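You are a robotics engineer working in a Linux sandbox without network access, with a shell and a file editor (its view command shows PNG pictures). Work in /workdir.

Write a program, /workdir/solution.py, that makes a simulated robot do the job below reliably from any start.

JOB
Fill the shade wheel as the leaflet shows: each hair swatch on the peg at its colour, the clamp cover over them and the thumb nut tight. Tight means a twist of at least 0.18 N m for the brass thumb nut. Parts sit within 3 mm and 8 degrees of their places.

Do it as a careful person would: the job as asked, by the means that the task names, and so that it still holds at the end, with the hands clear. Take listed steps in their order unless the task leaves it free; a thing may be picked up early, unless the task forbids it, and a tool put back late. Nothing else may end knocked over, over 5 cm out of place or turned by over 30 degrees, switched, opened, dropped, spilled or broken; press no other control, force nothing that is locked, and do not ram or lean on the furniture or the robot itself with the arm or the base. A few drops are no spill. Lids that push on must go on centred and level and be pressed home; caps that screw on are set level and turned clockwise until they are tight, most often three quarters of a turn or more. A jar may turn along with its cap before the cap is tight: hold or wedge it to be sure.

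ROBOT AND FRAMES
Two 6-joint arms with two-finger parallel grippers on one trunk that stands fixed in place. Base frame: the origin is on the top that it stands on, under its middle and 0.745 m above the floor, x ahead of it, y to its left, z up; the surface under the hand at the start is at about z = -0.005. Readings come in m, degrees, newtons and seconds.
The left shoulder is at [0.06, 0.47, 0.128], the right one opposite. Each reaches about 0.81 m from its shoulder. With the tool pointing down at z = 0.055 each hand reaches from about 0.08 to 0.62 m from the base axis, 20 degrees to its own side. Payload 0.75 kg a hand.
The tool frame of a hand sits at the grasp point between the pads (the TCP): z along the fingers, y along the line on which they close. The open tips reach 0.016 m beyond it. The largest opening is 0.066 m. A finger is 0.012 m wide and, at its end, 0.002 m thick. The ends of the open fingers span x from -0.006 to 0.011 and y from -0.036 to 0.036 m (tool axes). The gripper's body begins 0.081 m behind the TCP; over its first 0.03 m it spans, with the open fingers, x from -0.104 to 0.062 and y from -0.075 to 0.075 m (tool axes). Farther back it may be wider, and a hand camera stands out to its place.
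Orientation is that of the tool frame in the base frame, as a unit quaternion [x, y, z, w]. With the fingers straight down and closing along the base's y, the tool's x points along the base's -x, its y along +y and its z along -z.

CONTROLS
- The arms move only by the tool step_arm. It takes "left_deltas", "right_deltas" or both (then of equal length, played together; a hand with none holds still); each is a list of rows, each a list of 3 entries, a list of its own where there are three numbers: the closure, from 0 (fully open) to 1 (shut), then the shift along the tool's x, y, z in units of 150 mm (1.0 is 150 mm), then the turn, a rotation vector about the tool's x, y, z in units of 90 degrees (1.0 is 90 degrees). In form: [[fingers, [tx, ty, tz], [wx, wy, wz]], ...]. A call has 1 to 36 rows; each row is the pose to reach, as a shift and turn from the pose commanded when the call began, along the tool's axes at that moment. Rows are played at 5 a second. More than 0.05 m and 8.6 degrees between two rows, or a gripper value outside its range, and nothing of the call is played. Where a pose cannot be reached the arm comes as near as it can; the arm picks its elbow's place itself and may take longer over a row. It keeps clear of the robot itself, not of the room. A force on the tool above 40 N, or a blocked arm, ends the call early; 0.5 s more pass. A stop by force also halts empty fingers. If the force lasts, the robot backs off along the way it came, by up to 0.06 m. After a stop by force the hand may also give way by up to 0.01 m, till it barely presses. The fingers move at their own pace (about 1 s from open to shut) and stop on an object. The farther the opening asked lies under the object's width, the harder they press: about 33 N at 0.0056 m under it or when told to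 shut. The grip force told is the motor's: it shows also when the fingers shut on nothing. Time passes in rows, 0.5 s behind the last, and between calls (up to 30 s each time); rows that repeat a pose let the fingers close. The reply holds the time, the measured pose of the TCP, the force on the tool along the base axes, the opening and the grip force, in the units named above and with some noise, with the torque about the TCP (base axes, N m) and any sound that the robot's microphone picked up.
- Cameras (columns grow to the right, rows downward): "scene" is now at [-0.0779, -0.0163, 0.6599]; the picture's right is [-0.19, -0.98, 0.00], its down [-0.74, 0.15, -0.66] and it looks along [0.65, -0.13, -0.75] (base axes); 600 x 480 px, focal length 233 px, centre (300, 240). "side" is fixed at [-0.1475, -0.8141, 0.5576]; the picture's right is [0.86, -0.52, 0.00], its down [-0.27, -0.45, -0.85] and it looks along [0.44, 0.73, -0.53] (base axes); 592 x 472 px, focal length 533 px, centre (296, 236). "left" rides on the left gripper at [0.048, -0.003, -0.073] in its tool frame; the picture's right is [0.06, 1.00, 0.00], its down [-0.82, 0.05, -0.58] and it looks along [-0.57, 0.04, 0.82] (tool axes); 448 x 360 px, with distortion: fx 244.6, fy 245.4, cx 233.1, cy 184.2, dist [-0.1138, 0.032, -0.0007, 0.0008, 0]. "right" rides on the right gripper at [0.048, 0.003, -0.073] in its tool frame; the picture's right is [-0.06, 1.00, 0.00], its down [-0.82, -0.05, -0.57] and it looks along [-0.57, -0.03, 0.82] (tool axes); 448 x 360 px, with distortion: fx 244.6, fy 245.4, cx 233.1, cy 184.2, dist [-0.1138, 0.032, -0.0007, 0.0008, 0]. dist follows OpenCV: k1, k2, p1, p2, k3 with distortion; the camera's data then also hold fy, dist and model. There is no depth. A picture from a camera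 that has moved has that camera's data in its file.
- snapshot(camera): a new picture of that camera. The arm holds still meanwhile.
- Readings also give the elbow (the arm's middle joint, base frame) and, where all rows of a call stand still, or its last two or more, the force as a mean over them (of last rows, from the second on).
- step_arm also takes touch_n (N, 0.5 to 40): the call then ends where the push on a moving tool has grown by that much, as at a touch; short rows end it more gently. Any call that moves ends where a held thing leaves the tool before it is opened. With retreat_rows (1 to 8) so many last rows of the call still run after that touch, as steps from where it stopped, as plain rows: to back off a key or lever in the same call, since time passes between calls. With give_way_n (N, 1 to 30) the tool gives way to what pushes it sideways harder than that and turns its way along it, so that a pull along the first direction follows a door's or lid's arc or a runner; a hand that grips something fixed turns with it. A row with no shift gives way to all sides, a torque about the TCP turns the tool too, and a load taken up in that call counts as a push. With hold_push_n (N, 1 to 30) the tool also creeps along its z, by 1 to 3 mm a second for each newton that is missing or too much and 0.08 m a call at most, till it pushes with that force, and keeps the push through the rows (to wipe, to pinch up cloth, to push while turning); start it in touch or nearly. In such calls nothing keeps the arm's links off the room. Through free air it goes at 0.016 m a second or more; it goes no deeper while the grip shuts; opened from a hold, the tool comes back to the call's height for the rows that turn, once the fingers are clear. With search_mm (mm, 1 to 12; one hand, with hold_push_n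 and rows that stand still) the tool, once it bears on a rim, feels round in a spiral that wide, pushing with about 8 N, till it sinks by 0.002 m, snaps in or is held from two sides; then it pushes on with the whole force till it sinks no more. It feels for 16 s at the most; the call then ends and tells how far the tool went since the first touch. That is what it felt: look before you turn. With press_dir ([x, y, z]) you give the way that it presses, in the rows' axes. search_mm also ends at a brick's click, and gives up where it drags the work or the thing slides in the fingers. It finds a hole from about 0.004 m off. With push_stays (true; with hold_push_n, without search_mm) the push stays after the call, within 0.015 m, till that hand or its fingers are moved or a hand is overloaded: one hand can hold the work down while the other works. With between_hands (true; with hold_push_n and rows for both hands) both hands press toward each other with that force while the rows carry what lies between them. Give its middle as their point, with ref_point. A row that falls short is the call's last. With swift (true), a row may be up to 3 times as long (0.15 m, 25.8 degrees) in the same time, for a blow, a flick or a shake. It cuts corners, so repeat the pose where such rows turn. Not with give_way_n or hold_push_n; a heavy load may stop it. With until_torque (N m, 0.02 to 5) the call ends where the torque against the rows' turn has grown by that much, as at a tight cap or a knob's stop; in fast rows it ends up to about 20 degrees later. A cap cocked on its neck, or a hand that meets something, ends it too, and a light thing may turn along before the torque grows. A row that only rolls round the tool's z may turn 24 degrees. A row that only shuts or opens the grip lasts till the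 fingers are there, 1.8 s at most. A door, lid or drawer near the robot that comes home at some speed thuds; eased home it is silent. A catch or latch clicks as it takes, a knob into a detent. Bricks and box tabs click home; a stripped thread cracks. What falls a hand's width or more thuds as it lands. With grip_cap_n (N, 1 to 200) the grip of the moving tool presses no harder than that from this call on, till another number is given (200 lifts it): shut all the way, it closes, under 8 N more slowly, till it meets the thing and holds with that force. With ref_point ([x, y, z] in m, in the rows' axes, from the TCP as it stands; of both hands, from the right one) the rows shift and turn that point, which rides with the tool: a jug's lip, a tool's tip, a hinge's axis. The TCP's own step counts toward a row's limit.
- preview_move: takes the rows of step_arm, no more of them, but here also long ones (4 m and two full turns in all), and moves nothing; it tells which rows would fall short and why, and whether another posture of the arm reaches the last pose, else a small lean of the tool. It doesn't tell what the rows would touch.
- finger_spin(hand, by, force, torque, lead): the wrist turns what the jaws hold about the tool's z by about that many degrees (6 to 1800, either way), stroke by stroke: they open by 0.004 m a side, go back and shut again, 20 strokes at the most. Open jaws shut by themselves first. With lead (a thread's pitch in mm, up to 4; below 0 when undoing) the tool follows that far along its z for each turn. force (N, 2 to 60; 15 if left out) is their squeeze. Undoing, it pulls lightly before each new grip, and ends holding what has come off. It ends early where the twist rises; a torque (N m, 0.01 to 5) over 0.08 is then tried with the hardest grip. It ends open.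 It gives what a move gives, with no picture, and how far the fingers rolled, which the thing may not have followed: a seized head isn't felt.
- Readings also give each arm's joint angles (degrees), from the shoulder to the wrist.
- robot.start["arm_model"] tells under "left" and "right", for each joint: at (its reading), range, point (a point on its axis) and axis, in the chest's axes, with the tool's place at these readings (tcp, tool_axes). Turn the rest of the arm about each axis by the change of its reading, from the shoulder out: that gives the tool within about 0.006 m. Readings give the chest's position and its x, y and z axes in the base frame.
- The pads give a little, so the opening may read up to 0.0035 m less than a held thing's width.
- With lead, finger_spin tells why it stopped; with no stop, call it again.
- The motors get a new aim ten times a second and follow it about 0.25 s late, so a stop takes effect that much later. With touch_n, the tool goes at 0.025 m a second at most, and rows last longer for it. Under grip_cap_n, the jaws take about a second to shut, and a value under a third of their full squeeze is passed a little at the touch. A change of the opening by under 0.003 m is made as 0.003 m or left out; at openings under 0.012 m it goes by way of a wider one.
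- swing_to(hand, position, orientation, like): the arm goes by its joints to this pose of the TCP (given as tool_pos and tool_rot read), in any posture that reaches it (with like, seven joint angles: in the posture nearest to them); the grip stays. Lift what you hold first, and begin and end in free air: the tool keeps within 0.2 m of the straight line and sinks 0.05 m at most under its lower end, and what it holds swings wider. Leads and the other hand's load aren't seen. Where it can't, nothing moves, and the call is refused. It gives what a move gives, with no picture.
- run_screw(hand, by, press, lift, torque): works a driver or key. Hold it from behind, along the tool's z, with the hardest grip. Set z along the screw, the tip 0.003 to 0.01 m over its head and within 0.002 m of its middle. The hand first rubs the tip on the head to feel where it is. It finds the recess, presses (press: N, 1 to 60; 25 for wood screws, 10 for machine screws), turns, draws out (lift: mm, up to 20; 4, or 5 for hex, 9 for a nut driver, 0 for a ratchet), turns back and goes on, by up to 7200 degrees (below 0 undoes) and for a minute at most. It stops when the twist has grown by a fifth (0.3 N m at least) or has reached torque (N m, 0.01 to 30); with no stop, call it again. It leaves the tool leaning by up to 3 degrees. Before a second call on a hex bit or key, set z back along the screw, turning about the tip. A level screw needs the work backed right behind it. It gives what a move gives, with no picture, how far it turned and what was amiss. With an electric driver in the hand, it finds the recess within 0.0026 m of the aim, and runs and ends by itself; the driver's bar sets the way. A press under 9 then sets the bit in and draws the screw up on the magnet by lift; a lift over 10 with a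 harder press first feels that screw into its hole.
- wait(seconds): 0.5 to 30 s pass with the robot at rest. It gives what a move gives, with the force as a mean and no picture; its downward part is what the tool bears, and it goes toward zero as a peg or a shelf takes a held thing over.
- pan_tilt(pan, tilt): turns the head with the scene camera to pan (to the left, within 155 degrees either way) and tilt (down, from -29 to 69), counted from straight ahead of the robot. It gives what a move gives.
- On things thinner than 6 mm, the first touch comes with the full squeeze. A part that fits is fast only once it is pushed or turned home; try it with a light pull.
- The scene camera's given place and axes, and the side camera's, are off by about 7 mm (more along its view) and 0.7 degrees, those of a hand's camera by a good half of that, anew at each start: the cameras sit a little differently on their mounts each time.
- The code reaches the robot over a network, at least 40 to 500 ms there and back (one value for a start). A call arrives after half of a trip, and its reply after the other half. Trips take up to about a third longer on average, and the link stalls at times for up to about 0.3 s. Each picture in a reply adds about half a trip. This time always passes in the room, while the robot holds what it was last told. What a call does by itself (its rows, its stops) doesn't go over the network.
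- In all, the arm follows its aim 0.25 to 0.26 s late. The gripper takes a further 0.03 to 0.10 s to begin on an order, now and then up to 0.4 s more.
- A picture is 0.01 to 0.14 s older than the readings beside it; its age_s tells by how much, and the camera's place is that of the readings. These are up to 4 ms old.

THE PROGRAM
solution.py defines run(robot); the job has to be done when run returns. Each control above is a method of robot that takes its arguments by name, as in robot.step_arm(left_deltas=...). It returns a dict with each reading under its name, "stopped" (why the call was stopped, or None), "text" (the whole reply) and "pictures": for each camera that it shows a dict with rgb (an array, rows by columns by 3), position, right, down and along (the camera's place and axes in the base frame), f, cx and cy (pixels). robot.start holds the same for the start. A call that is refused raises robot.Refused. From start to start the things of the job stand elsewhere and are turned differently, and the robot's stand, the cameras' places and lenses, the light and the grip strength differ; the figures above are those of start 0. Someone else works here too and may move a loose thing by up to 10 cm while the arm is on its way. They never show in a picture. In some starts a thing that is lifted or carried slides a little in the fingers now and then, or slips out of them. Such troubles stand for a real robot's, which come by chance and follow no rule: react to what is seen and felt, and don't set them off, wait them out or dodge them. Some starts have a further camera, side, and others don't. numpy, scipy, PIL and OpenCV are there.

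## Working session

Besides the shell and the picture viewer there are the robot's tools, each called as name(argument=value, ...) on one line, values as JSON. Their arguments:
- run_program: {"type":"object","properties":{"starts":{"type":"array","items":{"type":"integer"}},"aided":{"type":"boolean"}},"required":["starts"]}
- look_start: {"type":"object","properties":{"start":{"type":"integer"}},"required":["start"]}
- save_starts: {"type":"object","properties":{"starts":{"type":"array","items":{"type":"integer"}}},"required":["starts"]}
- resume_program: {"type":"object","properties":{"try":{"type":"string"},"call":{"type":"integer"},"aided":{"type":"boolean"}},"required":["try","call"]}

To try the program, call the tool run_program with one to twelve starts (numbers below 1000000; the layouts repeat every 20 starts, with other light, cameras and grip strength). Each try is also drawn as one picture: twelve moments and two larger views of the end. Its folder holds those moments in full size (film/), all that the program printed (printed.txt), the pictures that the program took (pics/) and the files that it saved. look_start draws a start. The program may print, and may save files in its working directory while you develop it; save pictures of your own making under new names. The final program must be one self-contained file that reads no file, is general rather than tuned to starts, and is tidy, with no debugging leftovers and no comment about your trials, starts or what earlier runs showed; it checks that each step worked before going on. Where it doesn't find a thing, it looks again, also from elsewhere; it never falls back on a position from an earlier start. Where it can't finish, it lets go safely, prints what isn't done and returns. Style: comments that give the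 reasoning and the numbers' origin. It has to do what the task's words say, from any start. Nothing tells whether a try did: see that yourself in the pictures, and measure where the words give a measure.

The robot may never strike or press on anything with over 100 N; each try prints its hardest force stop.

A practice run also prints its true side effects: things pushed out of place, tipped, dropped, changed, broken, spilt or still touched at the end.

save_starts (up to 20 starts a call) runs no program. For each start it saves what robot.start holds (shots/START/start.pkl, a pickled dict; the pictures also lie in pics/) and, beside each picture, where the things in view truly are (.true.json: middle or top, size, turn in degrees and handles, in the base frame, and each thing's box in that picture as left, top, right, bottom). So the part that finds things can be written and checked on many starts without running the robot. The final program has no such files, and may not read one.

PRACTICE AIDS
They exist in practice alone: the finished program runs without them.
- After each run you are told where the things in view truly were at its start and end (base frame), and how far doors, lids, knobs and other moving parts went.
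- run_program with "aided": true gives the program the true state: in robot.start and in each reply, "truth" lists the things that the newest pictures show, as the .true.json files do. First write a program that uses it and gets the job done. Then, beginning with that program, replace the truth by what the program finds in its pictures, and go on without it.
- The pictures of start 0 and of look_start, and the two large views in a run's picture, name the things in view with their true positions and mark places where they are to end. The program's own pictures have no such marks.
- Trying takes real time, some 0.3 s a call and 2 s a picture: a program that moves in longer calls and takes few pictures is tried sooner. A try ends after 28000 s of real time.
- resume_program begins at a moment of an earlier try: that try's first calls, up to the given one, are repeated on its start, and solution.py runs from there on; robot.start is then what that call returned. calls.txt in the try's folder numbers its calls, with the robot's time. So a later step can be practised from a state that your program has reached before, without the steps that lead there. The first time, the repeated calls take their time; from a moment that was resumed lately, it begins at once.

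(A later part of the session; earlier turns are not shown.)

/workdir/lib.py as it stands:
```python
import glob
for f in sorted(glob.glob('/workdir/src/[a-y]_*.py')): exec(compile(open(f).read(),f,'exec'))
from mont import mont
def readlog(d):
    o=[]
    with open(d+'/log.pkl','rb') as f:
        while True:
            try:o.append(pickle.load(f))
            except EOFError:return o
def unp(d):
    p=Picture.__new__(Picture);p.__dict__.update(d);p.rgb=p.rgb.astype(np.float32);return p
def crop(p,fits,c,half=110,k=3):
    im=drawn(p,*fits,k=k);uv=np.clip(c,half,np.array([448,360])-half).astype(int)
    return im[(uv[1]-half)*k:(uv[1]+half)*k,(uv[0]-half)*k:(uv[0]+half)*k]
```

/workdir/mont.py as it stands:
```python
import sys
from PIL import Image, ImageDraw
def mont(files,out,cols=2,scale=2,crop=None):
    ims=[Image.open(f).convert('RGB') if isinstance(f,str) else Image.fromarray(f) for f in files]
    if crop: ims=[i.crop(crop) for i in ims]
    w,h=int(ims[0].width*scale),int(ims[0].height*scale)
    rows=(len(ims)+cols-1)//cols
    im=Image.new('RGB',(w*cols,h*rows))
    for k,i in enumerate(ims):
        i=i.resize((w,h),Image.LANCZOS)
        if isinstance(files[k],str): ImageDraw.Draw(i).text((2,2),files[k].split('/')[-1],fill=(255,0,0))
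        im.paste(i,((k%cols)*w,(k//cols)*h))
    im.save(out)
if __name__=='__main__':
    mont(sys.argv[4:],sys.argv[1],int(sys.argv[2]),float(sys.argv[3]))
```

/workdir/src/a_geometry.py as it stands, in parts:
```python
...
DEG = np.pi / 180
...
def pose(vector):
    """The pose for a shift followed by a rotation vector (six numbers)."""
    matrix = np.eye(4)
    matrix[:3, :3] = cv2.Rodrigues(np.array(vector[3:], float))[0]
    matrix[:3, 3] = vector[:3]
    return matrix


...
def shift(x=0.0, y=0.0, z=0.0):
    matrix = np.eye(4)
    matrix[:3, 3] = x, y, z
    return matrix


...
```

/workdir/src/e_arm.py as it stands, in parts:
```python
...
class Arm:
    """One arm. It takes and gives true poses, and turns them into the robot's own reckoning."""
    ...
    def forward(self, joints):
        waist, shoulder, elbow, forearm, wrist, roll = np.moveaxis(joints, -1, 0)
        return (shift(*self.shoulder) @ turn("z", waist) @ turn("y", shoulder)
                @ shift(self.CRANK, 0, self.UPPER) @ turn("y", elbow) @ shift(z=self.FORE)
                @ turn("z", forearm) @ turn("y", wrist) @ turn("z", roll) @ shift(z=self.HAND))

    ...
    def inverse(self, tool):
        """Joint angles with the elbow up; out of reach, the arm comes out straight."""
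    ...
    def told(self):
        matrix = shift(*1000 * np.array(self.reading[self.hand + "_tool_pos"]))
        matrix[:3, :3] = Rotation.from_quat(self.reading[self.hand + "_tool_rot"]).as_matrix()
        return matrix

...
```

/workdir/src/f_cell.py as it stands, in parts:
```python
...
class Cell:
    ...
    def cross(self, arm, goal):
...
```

```bash
cd /workdir && grep -E "plan|PROBE|SEATED|at 0.30|at 4.00" runs/010*/notes.txt | tail -n +15 | cut -c1-110; tail -3 runs/010*/notes.txt; grep -c "at 9" runs/010*/notes.txt; cd runs/010_start0/dbg; ls | grep -E "seated" | tr '\n' ' '; python3 ../../../mont.py ../../../v/a.png 2 0.6 0088_held.jpg 0091_seated.jpg $(ls | grep seated | sed -n 3p) $(ls | tail -1)
```

```text
[99 132s] plan yellow swatch left (30, False) 3.06
[125 159s] PROBE [-0.54  0.05  9.38  0.14  0.38 -0.03]
[126 160s]    at 4.00 [-0.70  1.83 -4.14] [-0.40  0.20  5.40] [ 0.08 -0.13 -0.01  0.27 -0.45 -0.35] [0.03 0.79
[127 161s]    at 4.00 [-0.98  3.19 -3.87] [ 2.30 -5.80  9.90] [ 0.09 -0.06  0.35  0.27 -0.13 -0.30] [-0.10  1.
[128 162s]    at 0.30 [-0.64  2.49 -4.67] [ 2.90 -8.70 12.20] [ 0.12  0.21  0.60  0.14  0.03 -0.30] [-0.21  2.
[129 163s]    at 0.30 [-0.66  2.49 -4.92] [ 4.40 -9.70 15.40] [ 0.11  0.50  0.91  0.32  0.10 -0.42] [-0.40  2.
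[130 164s]    at 0.30 [-0.57  2.46 -5.24] [  4.10 -12.60  16.90] [ 0.11  0.87  1.11  0.45  0.30 -0.65] [-0.57 
[131 164s] PROBE [-3.44  1.10  6.76  0.56  6.42 -0.68]
[134 167s] SEATED yellow swatch [-1.47  1.31  8.11  0.71  0.67 -1.10] 0.76 44
[134 167s] plan green swatch right (5, False) 0.03
[161 196s] PROBE [ 1.57 -0.92 11.12 -0.04 -0.13  0.08]
[162 197s]    at 4.00 [-0.33  0.10  0.22] [3.60 8.00 6.40] [-0.01 -0.55  0.41  0.00 -0.55  0.12] [ 0.04  0.09 
[163 198s]    at 0.30 [-0.24  0.04 -0.28] [3.30 6.90 6.40] [ 0.05 -0.42  0.26 -0.06 -0.38  0.02] [ 0.03 -0.07 
[164 198s] PROBE [-0.21 -0.29  1.04 -0.10  0.67 -0.06]
[167 200s] SEATED green swatch [ 0.11 -0.20 -0.32  0.38 -1.59 -0.22] 0.89 54
[167 200s] plan teal swatch left (5, False) 0.01
[190 224s] PROBE [-0.37  0.28  8.72  0.51 -0.41 -0.06]
[191 226s]    at 4.00 [ 0.17  0.79 -1.86] [-5.50  9.50  2.10] [-0.03 -0.60  0.07 -0.19 -0.60  0.25] [-0.56 -0.
[192 226s]    at 4.00 [-0.03  0.82 -0.73] [ 5.60 -6.50  8.90] [-0.00 -0.62  0.22 -0.18 -0.53 -0.14] [-0.39 -0.
[193 227s]    at 0.30 [ 0.16  0.52 -0.14] [  7.60 -12.40  10.80] [-0.05 -0.59  0.16  0.06 -0.39  0.01] [-0.40 
[194 227s] PROBE [-0.76 -0.33  1.57  0.45  1.77 -0.35]
[197 230s] SEATED teal swatch [-0.70 -0.24  0.42  0.61  0.38 -0.44] 1.00 61
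[197 230s] plan blue swatch left (5, False) 1.74
[224 257s] PROBE [-0.35 -0.73 14.93  0.24  0.85  0.32]
[225 258s]    at 4.00 [0.08 0.30 0.63] [  8.40 -15.40   3.40] [ 0.12 -1.29  0.73  0.17 -0.74 -0.16] [-0.25  0.
[226 259s]    at 0.30 [ 0.02  0.49 -2.66] [ 12.50 -20.50  13.80] [ 0.15 -1.01  0.70  0.13 -0.72  0.00] [0.00 0
[227 260s]    at 0.30 [ 0.09  0.41 -2.65] [ 12.20 -22.00  13.90] [ 0.19 -0.72  0.66  0.10 -0.71  0.06] [0.25 0
[228 261s]    at 0.30 [ 0.09  0.45 -2.68] [ 11.00 -19.50  16.40] [ 0.20 -0.50  0.74  0.18 -0.79  0.09] [0.47 0
[229 261s] PROBE [-0.04 -0.27  3.58 -0.41  1.54 -0.42]
[232 264s] SEATED blue swatch [-0.37  0.13  1.28 -0.15  1.46 -1.37] 0.97 59
[232 264s] plan purple swatch right (5, False) 0.00
[257 290s] PROBE [ 0.50 -0.38  9.06 -0.64  0.46  0.36]
[258 291s]    at 4.00 [-0.63  0.05 -2.06] [ -7.80 -10.50   1.60] [ 0.01 -0.50 -0.13  0.15 -0.68  0.04] [ 0.85 
[259 292s]    at 4.00 [-0.56 -1.29 -2.07] [1.50 3.10 9.80] [ 0.05 -0.45  0.19 -0.04 -0.77  0.25] [ 0.51  0.68 
[260 293s]    at 0.30 [-0.25 -0.42 -1.81] [ 7.60 10.20 15.00] [ 0.02 -0.19  0.14  0.01 -0.67  0.31] [ 0.28  0.
[261 294s]    at 0.30 [-0.27 -0.52 -1.82] [ 8.10  9.90 16.20] [ 0.04 -0.10  0.35 -0.05 -0.87  0.24] [ 0.16  0.
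[262 295s]    at 0.30 [-0.22 -0.69 -0.75] [ 4.50  5.70 13.90] [ 0.03  0.01  0.33 -0.10 -0.71  0.24] [-0.07  0.
[263 295s] PROBE [-0.03  0.46  3.00  0.19  4.29  0.80]
[266 297s] SEATED purple swatch [-0.07  0.50  0.29  0.61  0.92  0.79] 0.93 53
[266 297s] plan pink swatch left (-20, False) 3.20
[292 325s] PROBE [ 0.91 -1.55 12.52  0.27 -0.32 -0.07]
[293 326s]    at 4.00 [ 0.61 -0.29  3.66] [ 10.30 -23.10   8.00] [-0.01 -1.15 -0.01  0.14 -0.14 -0.31] [-0.51 
[294 326s] PROBE [-1.10 -0.10  1.05  0.73  0.40 -0.64]
[297 329s] SEATED pink swatch [-0.48 -0.43  0.05  0.32  0.63 -0.25] 0.89 58
[297 329s] plan white swatch right (5, False) 0.00
[320 353s] PROBE [ 0.06  0.34  8.55 -0.31 -0.06  0.39]
[321 355s]    at 4.00 [-0.06  0.18 -0.95] [2.50 3.20 6.30] [-0.13 -0.13  0.01  0.32 -0.17 -0.29] [ 0.27 -0.01 
[322 356s]    at 0.30 [-0.30 -0.04 -0.21] [2.70 3.00 7.00] [-0.04 -0.15  0.09  0.19 -0.23 -0.14] [ 0.32  0.08 
[323 356s] PROBE [-0.10  0.34  0.19 -0.09  0.10  0.24]
[326 358s] SEATED white swatch [-0.24  0.42  0.85  0.43  0.96  0.30] 0.93 50
[326 358s] plan grey swatch right (5, False) 0.00
[347 380s] PROBE [ 0.23 -0.40  9.27 -0.13  0.11 -0.03]
[348 381s]    at 4.00 [-0.25 -0.67  0.14] [2.10 3.40 6.10] [-0.20 -0.05 -0.02  0.24  0.11 -0.62] [-0.17  0.04 
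[349 382s]    at 0.30 [-0.05 -0.49 -0.67] [ 3.60  6.00 11.40] [-0.14 -0.11  0.21  0.05 -0.15 -0.30] [-0.01  0.
[350 382s] PROBE [-0.34 -0.04  1.26  0.04  0.24  0.08]
[353 385s] SEATED grey swatch [-0.22 -0.32  1.36 -0.25  1.51 -0.11] 1.00 57
[353 385s] plan brown swatch left (-20, False) 3.30
[353 385s] SEATED grey swatch [-0.22 -0.32  1.36 -0.25  1.51 -0.11] 1.00 57
[353 385s] plan brown swatch left (-20, False) 3.30
[358 393s] relocate [-0.13  0.46 -2.10  0.02  0.22  0.02] 0.93 57 11.69
53
0055_seated.jpg 0091_seated.jpg 0134_seated.jpg 0167_seated.jpg 0197_seated.jpg 0232_seated.jpg 0266_seated.jpg 0297_seated.jpg 0326_seated.jpg 0353_seated.jpg 
```

View /workdir/v/a.png

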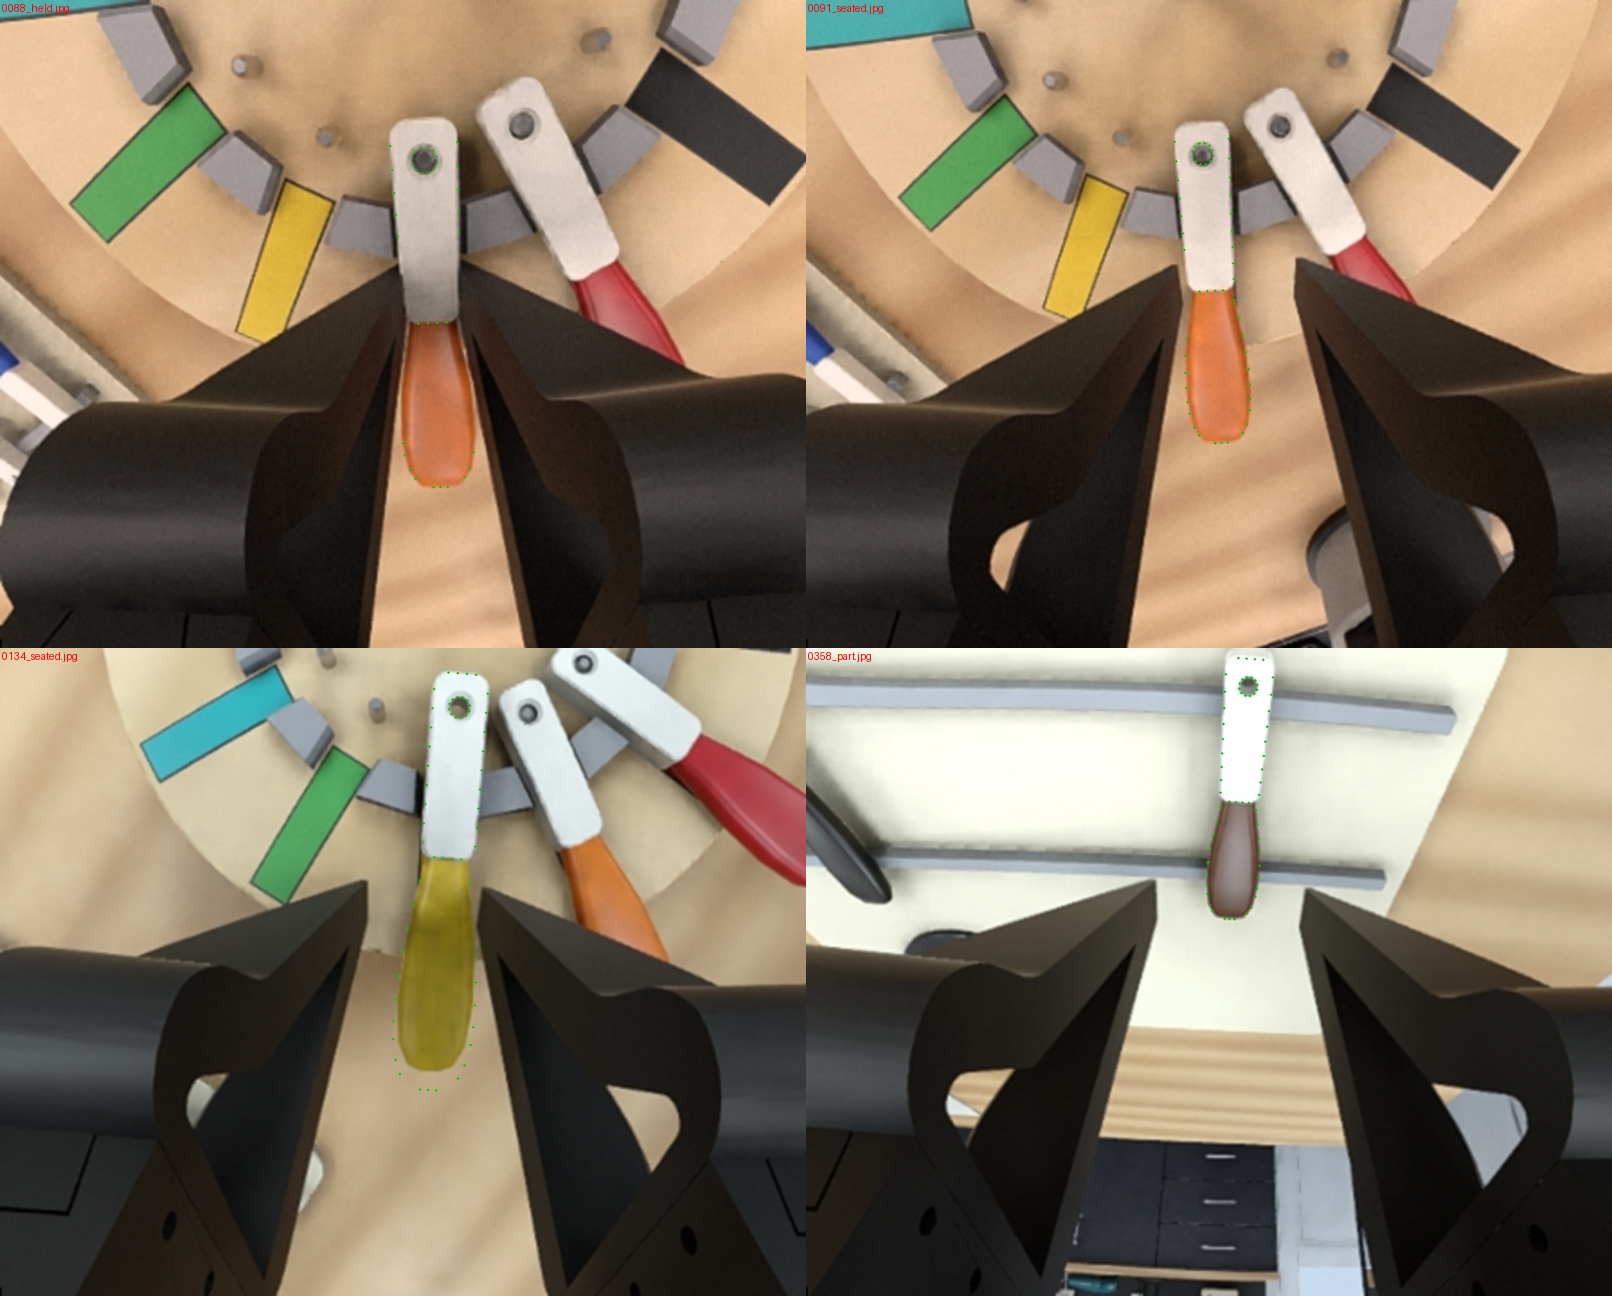

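```bash
cd /workdir && cat > m8.py <<'EOF'
from lib import *
class R: pass
L=readlog('runs/010_start0');r=R();r.start=L[0][2]
print(L[75][2]['text'][:900])
A={h:Arm(r,h) for h in('left','right')};D=[]
for i,(n,k,rep) in enumerate(L):
    if n=='swing_to':
        h=k['hand'];a=A[h];a.aim=shift(*1000*np.array(k['position']));a.aim[:3,:3]=Rotation.from_quat(k['orientation']).as_matrix();st=None
    elif n=='step_arm':
        h=[x for x in k if 'deltas' in x][0].split('_')[0];a=A[h];row=k[h+'_deltas'][-1];st=np.r_[np.array(row[1])*150,np.array(row[2])*90*DEG];a.aim=a.aim@pose(st)
    else: continue
    a.reading=rep;q=a.inverse(a.told());T=a.forward(q)
    J=np.array([np.r_[(a.forward(q+e)-T)[:3,3]/1000,Rotation.from_matrix(a.forward(q+e)[:3,:3]@T[:3,:3].T).as_rotvec()]/1e-6 for e in np.eye(6)*1e-6]).T
    D.append(dict(i=i,h=h,st=st,aim=a.aim,q=q,qa=a.inverse(a.aim),J=J,F=np.array(rep[h+'_contact_force']),M=np.array(rep[h+'_ft_torque']),T=T,n=len(k.get(h+'_deltas',[]))))
pickle.dump(D,open('D.pkl','wb'))
for d,p in zip(D[1:],D):
    if 68<d['i']<88 or 150<d['i']<164:
        t=d['J'].T@np.r_[d['F'],np.cross(-0.2*d['T'][:3,2],d['F'])];t2=d['J'][3:].T@d['M']
        print(d['i'],d['n'],'-' if d['st'] is None else d['st'][:3],'dqa',((d['qa']-p['qa'])/DEG)[[0,1,2,4]],'dq',((d['q']-p['q'])/DEG)[[0,1,2,4]],'e',((d['qa']-d['q'])/DEG)[[0,1,2,4]],'t',-np.r_[t[:3],t2[4]])
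EOF
python3 m8.py
```

```text
time_s: 109.6
left_tool_pos: [0.279, 0.4584, 0.2154]
left_tool_rot: [0.019, 0.999, -0.029, -0.017]
left_contact_force: [11.1, -0.2, 3.4]
left_ft_torque: [0.12, -0.29, 0.04]
left_opening: 0.066
left_finger_force: 0.1
left_joint angles: [-0.1, -25.2, 0.0, 117.1, 3.4, 90.1, -2.3]
left_elbow: [-0.0139, 0.47, 0.4249]
right_tool_pos: [0.2149, -0.0251, 0.0621]
right_tool_rot: [0.961, -0.269, 0.063, 0.006]
right_contact_force: [1.7, 3.7, 6.4]
right_ft_torque: [-0.31, 0.19, -0.11]
right_opening: 0.0108
right_finger_force: 33.5
right_joint angles: [73.9, 27.6, 0.0, 83.1, -7.7, 70.1, -72.3]
right_elbow: [0.113, -0.2859, 0.3661]
right joints allow a turn about the tool's z of: [240.0, -100.0]
chest position: [0.0001, -0.0001, 0.1282]
chest axes: [[1.0, 0.0, 0.0], [0.0, 1.0, 0.0], [0.0, 0.0, 1.0]]
head pan, tilt: [-11.2, 48.6]
69 0 - dqa [ 68.60  52.53 -60.35   3.77] dq [ 68.64  52.05 -60.45   3.96] e [ 0.15 -0.28 -0.80  0.04] t [ 0.48  1.25 -2.88  0.35]
70 3 [-5.95  1.27 46.66] dqa [ 0.00  1.96  6.03 -7.96] dq [-0.02  1.84  5.28 -7.78] e [ 0.17 -0.16 -0.05 -0.14] t [ 0.39  1.94  2.14 -0.33]
72 2 [-4.41  0.05 19.43] dqa [ 0.30  1.03  2.28 -3.76] dq [ 0.29  1.44  1.73 -3.24] e [ 0.18 -0.56  0.50 -0.66] t [ 0.46  2.54  2.28 -0.36]
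73 1 [-1.71  1.05  5.52] dqa [ 0.15  0.28  0.70 -0.95] dq [ 0.12  0.18  0.75 -1.02] e [ 0.20 -0.46  0.45 -0.59] t [ 0.15  2.01  2.12 -0.36]
75 1 [0.18 0.34 4.13] dqa [-0.07  0.21  0.48 -0.69] dq [ 0.05  0.36  0.12 -0.46] e [ 0.08 -0.61  0.81 -0.82] t [ 0.29  2.49  2.22 -0.36]
76 1 [1.14 0.71 0.71] dqa [-0.12 -0.14  0.35 -0.23] dq [ 0.00  0.01  0.54 -0.32] e [-0.04 -0.75  0.62 -0.72] t [-0.15  1.99  2.51 -0.35]
77 1 [ 1.00 -1.11 -1.92] dqa [-0.12  0.00 -0.43  0.40] dq [-0.07 -0.02  0.05 -0.03] e [-0.09 -0.73  0.14 -0.29] t [-0.23  0.81  0.53  0.28]
78 1 [ 0.43 -1.17 -2.08] dqa [-0.06  0.04 -0.50  0.45] dq [-0.04 -0.05  0.11  0.02] e [-0.10 -0.64 -0.47  0.14] t [-0.23  0.74 -1.91  0.40]
79 1 [-0.10 -1.44 -2.22] dqa [ 0.00  0.11 -0.64  0.52] dq [-0.07 -0.00 -0.41  0.54] e [-0.03 -0.53 -0.70  0.13] t [-0.56  1.19 -2.69  0.35]
80 1 [-0.79 -1.26 -0.27] dqa [ 0.06  0.25 -0.46  0.22] dq [-0.04  0.08 -0.69  0.48] e [ 0.06 -0.36 -0.48 -0.14] t [ 0.14  0.72 -3.02  0.38]
81 1 [-0.91  0.74  2.34] dqa [ 0.09  0.07  0.37 -0.43] dq [-0.00  0.00  0.04 -0.15] e [ 0.15 -0.29 -0.14 -0.42] t [ 0.15  2.04  0.69 -0.42]
82 1 [-0.81  1.01  2.12] dqa [ 0.09  0.01  0.44 -0.43] dq [ 0.11  0.10  0.07 -0.50] e [ 0.14 -0.38  0.23 -0.35] t [-0.03  2.67  2.48 -0.39]
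84 1 [-0.10  2.27  5.93] dqa [-0.01  0.02  1.18 -1.19] dq [-0.00 -0.01  1.13 -1.21] e [ 0.13 -0.34  0.28 -0.34] t [ 0.05  2.33  2.31 -0.36]
85 1 [-0.38  0.46  4.23] dqa [-0.01  0.25  0.46 -0.70] dq [ 0.02  0.11  0.42 -0.52] e [ 0.11 -0.20  0.32 -0.51] t [-0.03  4.46  4.41 -0.51]
86 1 [-0.04 -0.17  1.37] dqa [-0.02  0.13  0.06 -0.19] dq [0.00 0.00 0.00 0.00] e [ 0.09 -0.07  0.38 -0.70] t [-0.15  4.97  3.95 -0.59]
87 1 [-0.04 -0.17  1.37] dqa [-0.02  0.13  0.05 -0.19] dq [ 0.01 -0.04  0.06 -0.14] e [ 0.06  0.10  0.37 -0.75] t [-0.23  7.08  5.49 -0.68]
151 1 [-1.87  0.91  5.29] dqa [ 0.12  0.51  0.14 -0.64] dq [ 0.13  0.66 -0.14 -0.30] e [ 0.15 -0.50  0.22 -0.52] t [ 0.37  2.73  1.46 -0.39]
153 1 [ 0.75 -0.26  3.02] dqa [-0.08 -0.06  0.68 -0.62] dq [ 0.05  0.03  0.58 -0.82] e [ 0.02 -0.59  0.32 -0.32] t [ 0.31  2.72  2.28 -0.37]
154 1 [ 1.34 -0.31 -0.36] dqa [-0.08 -0.29  0.44 -0.15] dq [-0.06  0.08 -0.00  0.13] e [ 0.00 -0.96  0.75 -0.60] t [-0.21  1.73  2.03 -0.37]
155 1 [ 0.75 -0.38 -0.99] dqa [-0.06 -0.17  0.10  0.06] dq [ 0.01 -0.02  0.40 -0.12] e [-0.07 -1.11  0.45 -0.41] t [-0.50  0.93  2.03 -0.38]
156 1 [-0.41 -1.06 -2.70] dqa [-0.07  0.10 -0.71  0.60] dq [-0.02 -0.01  0.01  0.11] e [-0.12 -0.99 -0.26  0.08] t [ 0.20  1.00 -1.13  0.42]
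157 1 [-0.84 -1.16 -2.57] dqa [-0.06  0.22 -0.90  0.67] dq [-0.09 -0.02 -0.66  0.68] e [-0.09 -0.75 -0.50  0.07] t [-0.64  1.07 -2.64  0.36]
158 1 [-0.88 -0.07  0.99] dqa [ 0.02  0.24 -0.23 -0.01] dq [ 0.01  0.10 -0.43  0.33] e [-0.07 -0.60 -0.30 -0.27] t [-0.03  2.24 -2.18  0.26]
159 1 [-0.37  0.19  2.32] dqa [ 0.01  0.14  0.21 -0.34] dq [ 0.02 -0.04  0.08 -0.25] e [-0.08 -0.43 -0.17 -0.36] t [-0.36  2.32  0.30 -0.41]
160 1 [0.19 0.51 2.13] dqa [ 0.03 -0.03  0.46 -0.43] dq [-0.05 -0.07  0.10 -0.44] e [-0.01 -0.39  0.19 -0.35] t [-0.24  3.10  2.17 -0.41]
162 1 [0.97 1.37 6.91] dqa [ 0.04 -0.11  1.54 -1.42] dq [ 0.04  0.05  1.32 -1.22] e [-0.01 -0.55  0.41 -0.55] t [ 0.11  2.30  2.41 -0.36]
163 1 [-0.34  0.52  3.44] dqa [ 0.04  0.16  0.38 -0.54] dq [-0.02  0.03  0.53 -0.71] e [ 0.05 -0.42  0.26 -0.38] t [ 0.19  2.46  2.36 -0.34]
```

```bash
cd /workdir && ls -la && wc -l src/*.py && cat src/a_geometry.py src/b_shapes.py
```

```text
total 329424
drwxr-xr-x  8 agent agent      4096 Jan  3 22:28 .
drwxr-xr-x 22 root  root       4096 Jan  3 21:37 ..
-rw-r--r--  1 agent agent    263454 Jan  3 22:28 D.pkl
-rw-r--r--  1 agent agent       594 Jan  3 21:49 an1.py
-rw-r--r--  1 agent agent      1350 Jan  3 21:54 an2.py
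-rw-r--r--  1 agent agent      1099 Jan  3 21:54 an3.py
-rw-r--r--  1 agent agent      1638 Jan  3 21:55 an4.py
-rw-r--r--  1 agent agent       757 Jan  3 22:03 an5.py
-rw-r--r--  1 agent agent       537 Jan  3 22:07 an6.py
-rw-r--r--  1 agent agent      1199 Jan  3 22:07 an7.py
-rw-r--r--  1 agent agent      1673 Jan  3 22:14 exp1.py
-rw-r--r--  1 agent agent       400 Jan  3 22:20 exp2.py
-rw-r--r--  1 agent agent      1356 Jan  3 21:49 explib.py
-rw-r--r--  1 agent agent  87279136 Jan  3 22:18 groups1.pkl
-rw-r--r--  1 agent agent      1133 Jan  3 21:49 kin.py
-rw-r--r--  1 agent agent  53566911 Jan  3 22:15 layouts.pkl
-rw-r--r--  1 agent agent       584 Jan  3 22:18 lib.py
-rw-r--r--  1 agent agent      3095 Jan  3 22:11 m1.py
-rw-r--r--  1 agent agent      1119 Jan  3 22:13 m2.py
-rw-r--r--  1 agent agent       847 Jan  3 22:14 m3.py
-rw-r--r--  1 agent agent       516 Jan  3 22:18 m4.py
-rw-r--r--  1 agent agent      1770 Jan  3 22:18 m5.py
-rw-r--r--  1 agent agent      1352 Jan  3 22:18 m6.py
-rw-r--r--  1 agent agent       781 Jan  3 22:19 m7.py
-rw-r--r--  1 agent agent      1341 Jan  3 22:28 m8.py
-rw-r--r--  1 agent agent      2124 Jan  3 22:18 mfit.py
-rw-r--r--  1 agent agent       699 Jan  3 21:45 mont.py
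drwxr-xr-x  2 agent agent      4096 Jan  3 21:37 pics
-rw-r--r--  1 agent agent       927 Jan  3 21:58 plot.py
drwxr-xr-x 13 agent agent      4096 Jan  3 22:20 runs
drwxr-xr-x 22 agent agent      4096 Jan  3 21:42 shots
-rw-r--r--  1 agent agent     57589 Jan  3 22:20 solution.py
drwxr-xr-x  2 agent agent      4096 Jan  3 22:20 src
drwxr-xr-x  3 agent agent      4096 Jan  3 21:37 start0
-rw-r--r--  1 agent agent       556 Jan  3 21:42 summ.py
drwxr-xr-x  2 agent agent      4096 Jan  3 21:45 v
-rw-r--r--  1 agent agent      4824 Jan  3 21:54 vis0.py
-rw-r--r--  1 agent agent 196004159 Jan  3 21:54 wheelviews.pkl
   72 src/a_geometry.py
  146 src/b_shapes.py
  160 src/c_vision.py
   81 src/d_find.py
  160 src/e_arm.py
  204 src/f_cell.py
   81 src/g_parts.py
  181 src/h_job.py
   41 src/y_debug.py
 1126 total
"""Fill the shade wheel: twelve swatches on their pegs, the clamp cover, the thumb nut.

The arms are soft and their readings are centimetres off, while a hole forgives less than 2 mm.
So everything rests on the hand cameras:

1. Each arm calibrates its joint offsets and its camera mount on the wheel's printed stripes.
2. A part is located by fitting its outline to the edges in the pictures: where it lies, in the
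   fingers and on the wheel.
3. It is lowered in small corrected steps, let go, and looked at again; if it isn't seated it is
   taken up anew. A part that one arm can't both take and place is handed over on the table.

Lengths are in mm and angles in radians; a pose is a 4 x 4 matrix.
"""
import itertools

import cv2
import numpy as np
from numpy.linalg import inv, norm
from scipy.optimize import least_squares
from scipy.spatial.transform import Rotation
from scipy.special import ndtr

# ---------------------------------------------------------------------------------- geometry

DEG = np.pi / 180
X, Y, Z = np.eye(3)


def pose(vector):
    """The pose for a shift followed by a rotation vector (six numbers)."""
    matrix = np.eye(4)
    matrix[:3, :3] = cv2.Rodrigues(np.array(vector[3:], float))[0]
    matrix[:3, 3] = vector[:3]
    return matrix


def vector_of(matrix):
    return np.r_[matrix[:3, 3], Rotation.from_matrix(matrix[:3, :3]).as_rotvec()]


def shift(x=0.0, y=0.0, z=0.0):
    matrix = np.eye(4)
    matrix[:3, 3] = x, y, z
    return matrix


def turn(axis, angle):
    """The turn about axis "x", "y" or "z"; a stack of turns for an array of angles."""
    i, j = {"x": (1, 2), "y": (2, 0), "z": (0, 1)}[axis]
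    matrix = np.zeros(np.shape(angle) + (4, 4)) + np.eye(4)
    matrix[..., i, i] = matrix[..., j, j] = np.cos(angle)
    matrix[..., j, i] = np.sin(angle)
    matrix[..., i, j] = -np.sin(angle)
    return matrix


def moved(matrix, points):
    return np.asarray(points, float) @ matrix[:3, :3].T + matrix[:3, 3]


def unit(vectors):
    return vectors / (norm(vectors, axis=-1, keepdims=True) + 1e-12)


def heading(matrix):
    return np.arctan2(matrix[..., 1, 0], matrix[..., 0, 0])


def levelled(matrix):
    return shift(*matrix[:3, 3]) @ turn("z", heading(matrix))


# ------------------------------------------------------------------------------ the things' shapes
# Sizes were triangulated from close pictures of the hand cameras.

class Shape:
    """What a camera sees of a thing: short edge elements, and convex solids that hide others.

    An element has a point, a tangent (anticlockwise round the thing, seen from above) and:
    wall    how far above (+) or below (-) it the other edge of an upright face runs
    radius  how far a rounded side stands out from the point
    ink     the width of a dark line printed along it
    level   the top of the solid it belongs to; only higher solids can hide it
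    play    how far from there it may truly lie
    """
    TRAITS = dict(wall=0.0, radius=0.0, ink=0.0, level=0.0, play=0.1)

    def __init__(self):
        self.elements = np.zeros((0, 6 + len(self.TRAITS)))
        self.solids = []

    def add(self, points, tangents, **traits):
        values = [np.broadcast_to(traits.get(name, usual), len(points))
                  for name, usual in self.TRAITS.items()]
        tangents = np.broadcast_to(unit(tangents), np.shape(points))
        self.elements = np.vstack([self.elements, np.column_stack([points, tangents, *values])])

    def line(self, start, end, count, **traits):
        self.add(np.linspace(start, end, count), np.subtract(end, start), **traits)

    def ring(self, size, height, count, **traits):
        points = circle(size, height, count)
        self.add(points, np.cross(Z, points), **traits)

    def prism(self, corners, foot, top):
        self.solids.append(np.array([[x, y, z] for x, y, *_ in corners for z in (foot, top)]))

    def include(self, other, place, play=0.0):
        elements = other.elements.copy()
        elements[:, :3] = moved(place, elements[:, :3])
        elements[:, 3:6] = elements[:, 3:6] @ place[:3, :3].T
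        elements[:, -2:] += place[2, 3], play
        self.elements = np.vstack([self.elements, elements])
        self.solids += [moved(place, solid) for solid in other.solids]


def circle(radius, height, count):
    angles = (np.arange(count) + 0.5) * 2 * np.pi / count
    return np.c_[radius * np.cos(angles), radius * np.sin(angles), np.full(count, height)]


P = dict(s0=48.3, s1=88.5, sw=5.4, rim=91.0, b0=46.0, b1=56.0, bh=4.7, bw=7.7, stud=2.5,
         t0=-6.8, t1=33.0, tw=5.85, hole=2.3, hz=6.9, h0=5.3, h1=7.5, h2=9.15, h3=9.7, h4=9.3, h5=6.8,
         hr=3.8, he=88.0, hm=4.3, cr=43.1, ct=3, br=16, bt=15.5, ch=3.1, nr=15.5, nh=3.1)
DISC_HEIGHT = 43.0      # of the wheel's face above the table
STUD_HEIGHT = 35.0      # above the wheel's face, like the pegs'
PEG_HEIGHT = 7.0
PEG_CIRCLE = 36.0
SLOTS = turn("z", -30 * DEG * np.arange(12))    # clockwise from red, in the leaflet's order
# The stripes' colours in neutral light. Each hand camera learns its own values on the wheel.
COLOURS = dict(red=(205, 50, 55), orange=(240, 130, 50), yellow=(240, 205, 60),
               green=(75, 165, 80), teal=(50, 175, 180), blue=(70, 100, 205),
               purple=(135, 70, 175), pink=(240, 140, 185), white=(245, 245, 245),
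               grey=(150, 150, 158), brown=(105, 62, 48), black=(45, 45, 48))
WOOD = (230, 195, 150)


def wheel_shape():
    """The empty wheel: origin in the middle of its face, x along the red stripe."""
    sector, block, wheel = Shape(), Shape(), Shape()
    for side in (1, -1):
        sector.line((60, P['sw'] * side, 0), (85, P['sw'] * side, 0), 4, ink=0.5)
        sector.line((48, P['bw'] * side, P['bh']), (53, P['bw'] * side, P['bh']), 2, level=4.7, play=0.3)
        wheel.add(np.outer([8, 12, 16, 24, 28, 32], Z), side * Z, radius=P['stud'], level=STUD_HEIGHT, play=0.2)
    for radius in (P['s0'], P['s1']):
        sector.line((radius, -2.7, 0), (radius, 2.7, 0), 3, ink=0.5)
    block.line((P['b0'], 2, P['bh']), (P['b0'], -2, P['bh']), 2, wall=-4.7, level=4.7, play=0.2)
    block.line((P['b1'], -4, P['bh']), (P['b1'], 4, P['bh']), 3, wall=-4.7, level=4.7, play=0.2)
    block.prism([(46, -5), (46, 5), (56, -7.5), (56, 7.5)], 0, 4.7)
    sector.include(block, turn("z", 15 * DEG))
    for slot in SLOTS:
        wheel.include(sector, slot)
    wheel.ring(P['rim'], -1, 60, wall=-5, radius=1, play=0.5)
    wheel.prism(circle(3, 0, 6), 0, STUD_HEIGHT)
    return wheel


def swatch_shape():
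    """A swatch: origin at the foot of its hole, x along the hair."""
    swatch = Shape()
    t0, t1, tw = P['t0'], P['t1'], P['tw']
    for height, wall in ((8, -8), (0, 8)):
        swatch.line((-3, -tw, height), (30, -tw, height), 9, wall=wall, level=8)
        swatch.line((30, tw, height), (-3, tw, height), 9, wall=wall, level=8)
        swatch.line((t0, 3, height), (t0, -3, height), 4, wall=wall, level=8)
    swatch.line((t1, -3, 8), (t1, 3, 8), 4, level=8, play=0.3)
    swatch.ring(P['hole'], P['hz'], 12, level=8)
    # The hair's outline at half height, drawn in by the 2 mm to which its side is rounded.
    side = np.c_[[36, 47, 58, 69, 78, 85], np.array([P['h%d' % i] for i in range(6)]) - P['hr'], np.full(6, P['hm'])]
    for chain in (side * (1, -1, 1), side[::-1]):
        for a, b in zip(chain, chain[1:]):
            swatch.line(0.75 * a + 0.25 * b, 0.25 * a + 0.75 * b, 2, radius=P['hr'], level=8, play=0.3)
    swatch.line((P['he'] - P['hr'], -2, P['hm']), (P['he'] - P['hr'], 2, P['hm']), 3, radius=P['hr'], level=8, play=0.3)
    swatch.prism([(-7, -6), (-7, 6), (33, -6), (33, 6)], 0, 8)
    swatch.prism([(33, -4.5), (33, 4.5), (69, -10), (69, 10), (87, -5), (87, 5)], 1, 7)
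    return swatch


def cover_shape():
    """The clamp cover, a disc with a boss: origin at the foot of its hole."""
    cover = Shape()
    cover.ring(P['cr'] - 1.5, P['ct'] / 2, 48, radius=1.5, level=4, play=0.2)
    cover.ring(P['br'], P['bt'], 24, wall=-12, level=16, play=0.2)
    cover.ring(P['ch'], P['bt'], 12, level=16)
    cover.prism(circle(43, 0, 24), 0, 4)
    cover.prism(circle(15, 0, 12), 4, 16)
    return cover


def nut_shape():
    """The thumb nut: origin at the foot of its hole."""
    nut = Shape()
    nut.ring(P['nr'], 15, 32, wall=-14, level=16, play=0.4)
    nut.ring(P['nr'], 1, 32, wall=14, level=16, play=0.4)
    nut.ring(P['nh'], 16, 12, level=16)
    nut.prism(circle(16, 0, 12), 0, 16)
    return nut


# A finger's outline as its camera sees it, in the tool frame with the gripper shut: from the
# knuckle to the tip, along the tip's edge, and back up the inner side.
FINGER = np.array([(30.4, 20.0, -47.9), (17.1, 20.5, -25.9), (8.9, 1.2, 16.1), (8.9, -0.25, 16.1),
                   (-0.9, -0.3, 15.9), (-27.4, 7.2, -56.2)])


def finger_outlines(opening):
    return [(FINGER + opening / 2 * Y) * (1, side, 1) for side in (1, -1)]


def fingers_shape(opening):
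    fingers = Shape()
    for corners in finger_outlines(opening):
        for first, begin, end, count in ((1, 0.3, 0.93, 8), (3, 0.25, 0.8, 4), (4, 0.08, 0.7, 10)):
            side = corners[first + 1] - corners[first]
            fingers.line(corners[first] + begin * side, corners[first] + end * side, count)
    return fingers
```

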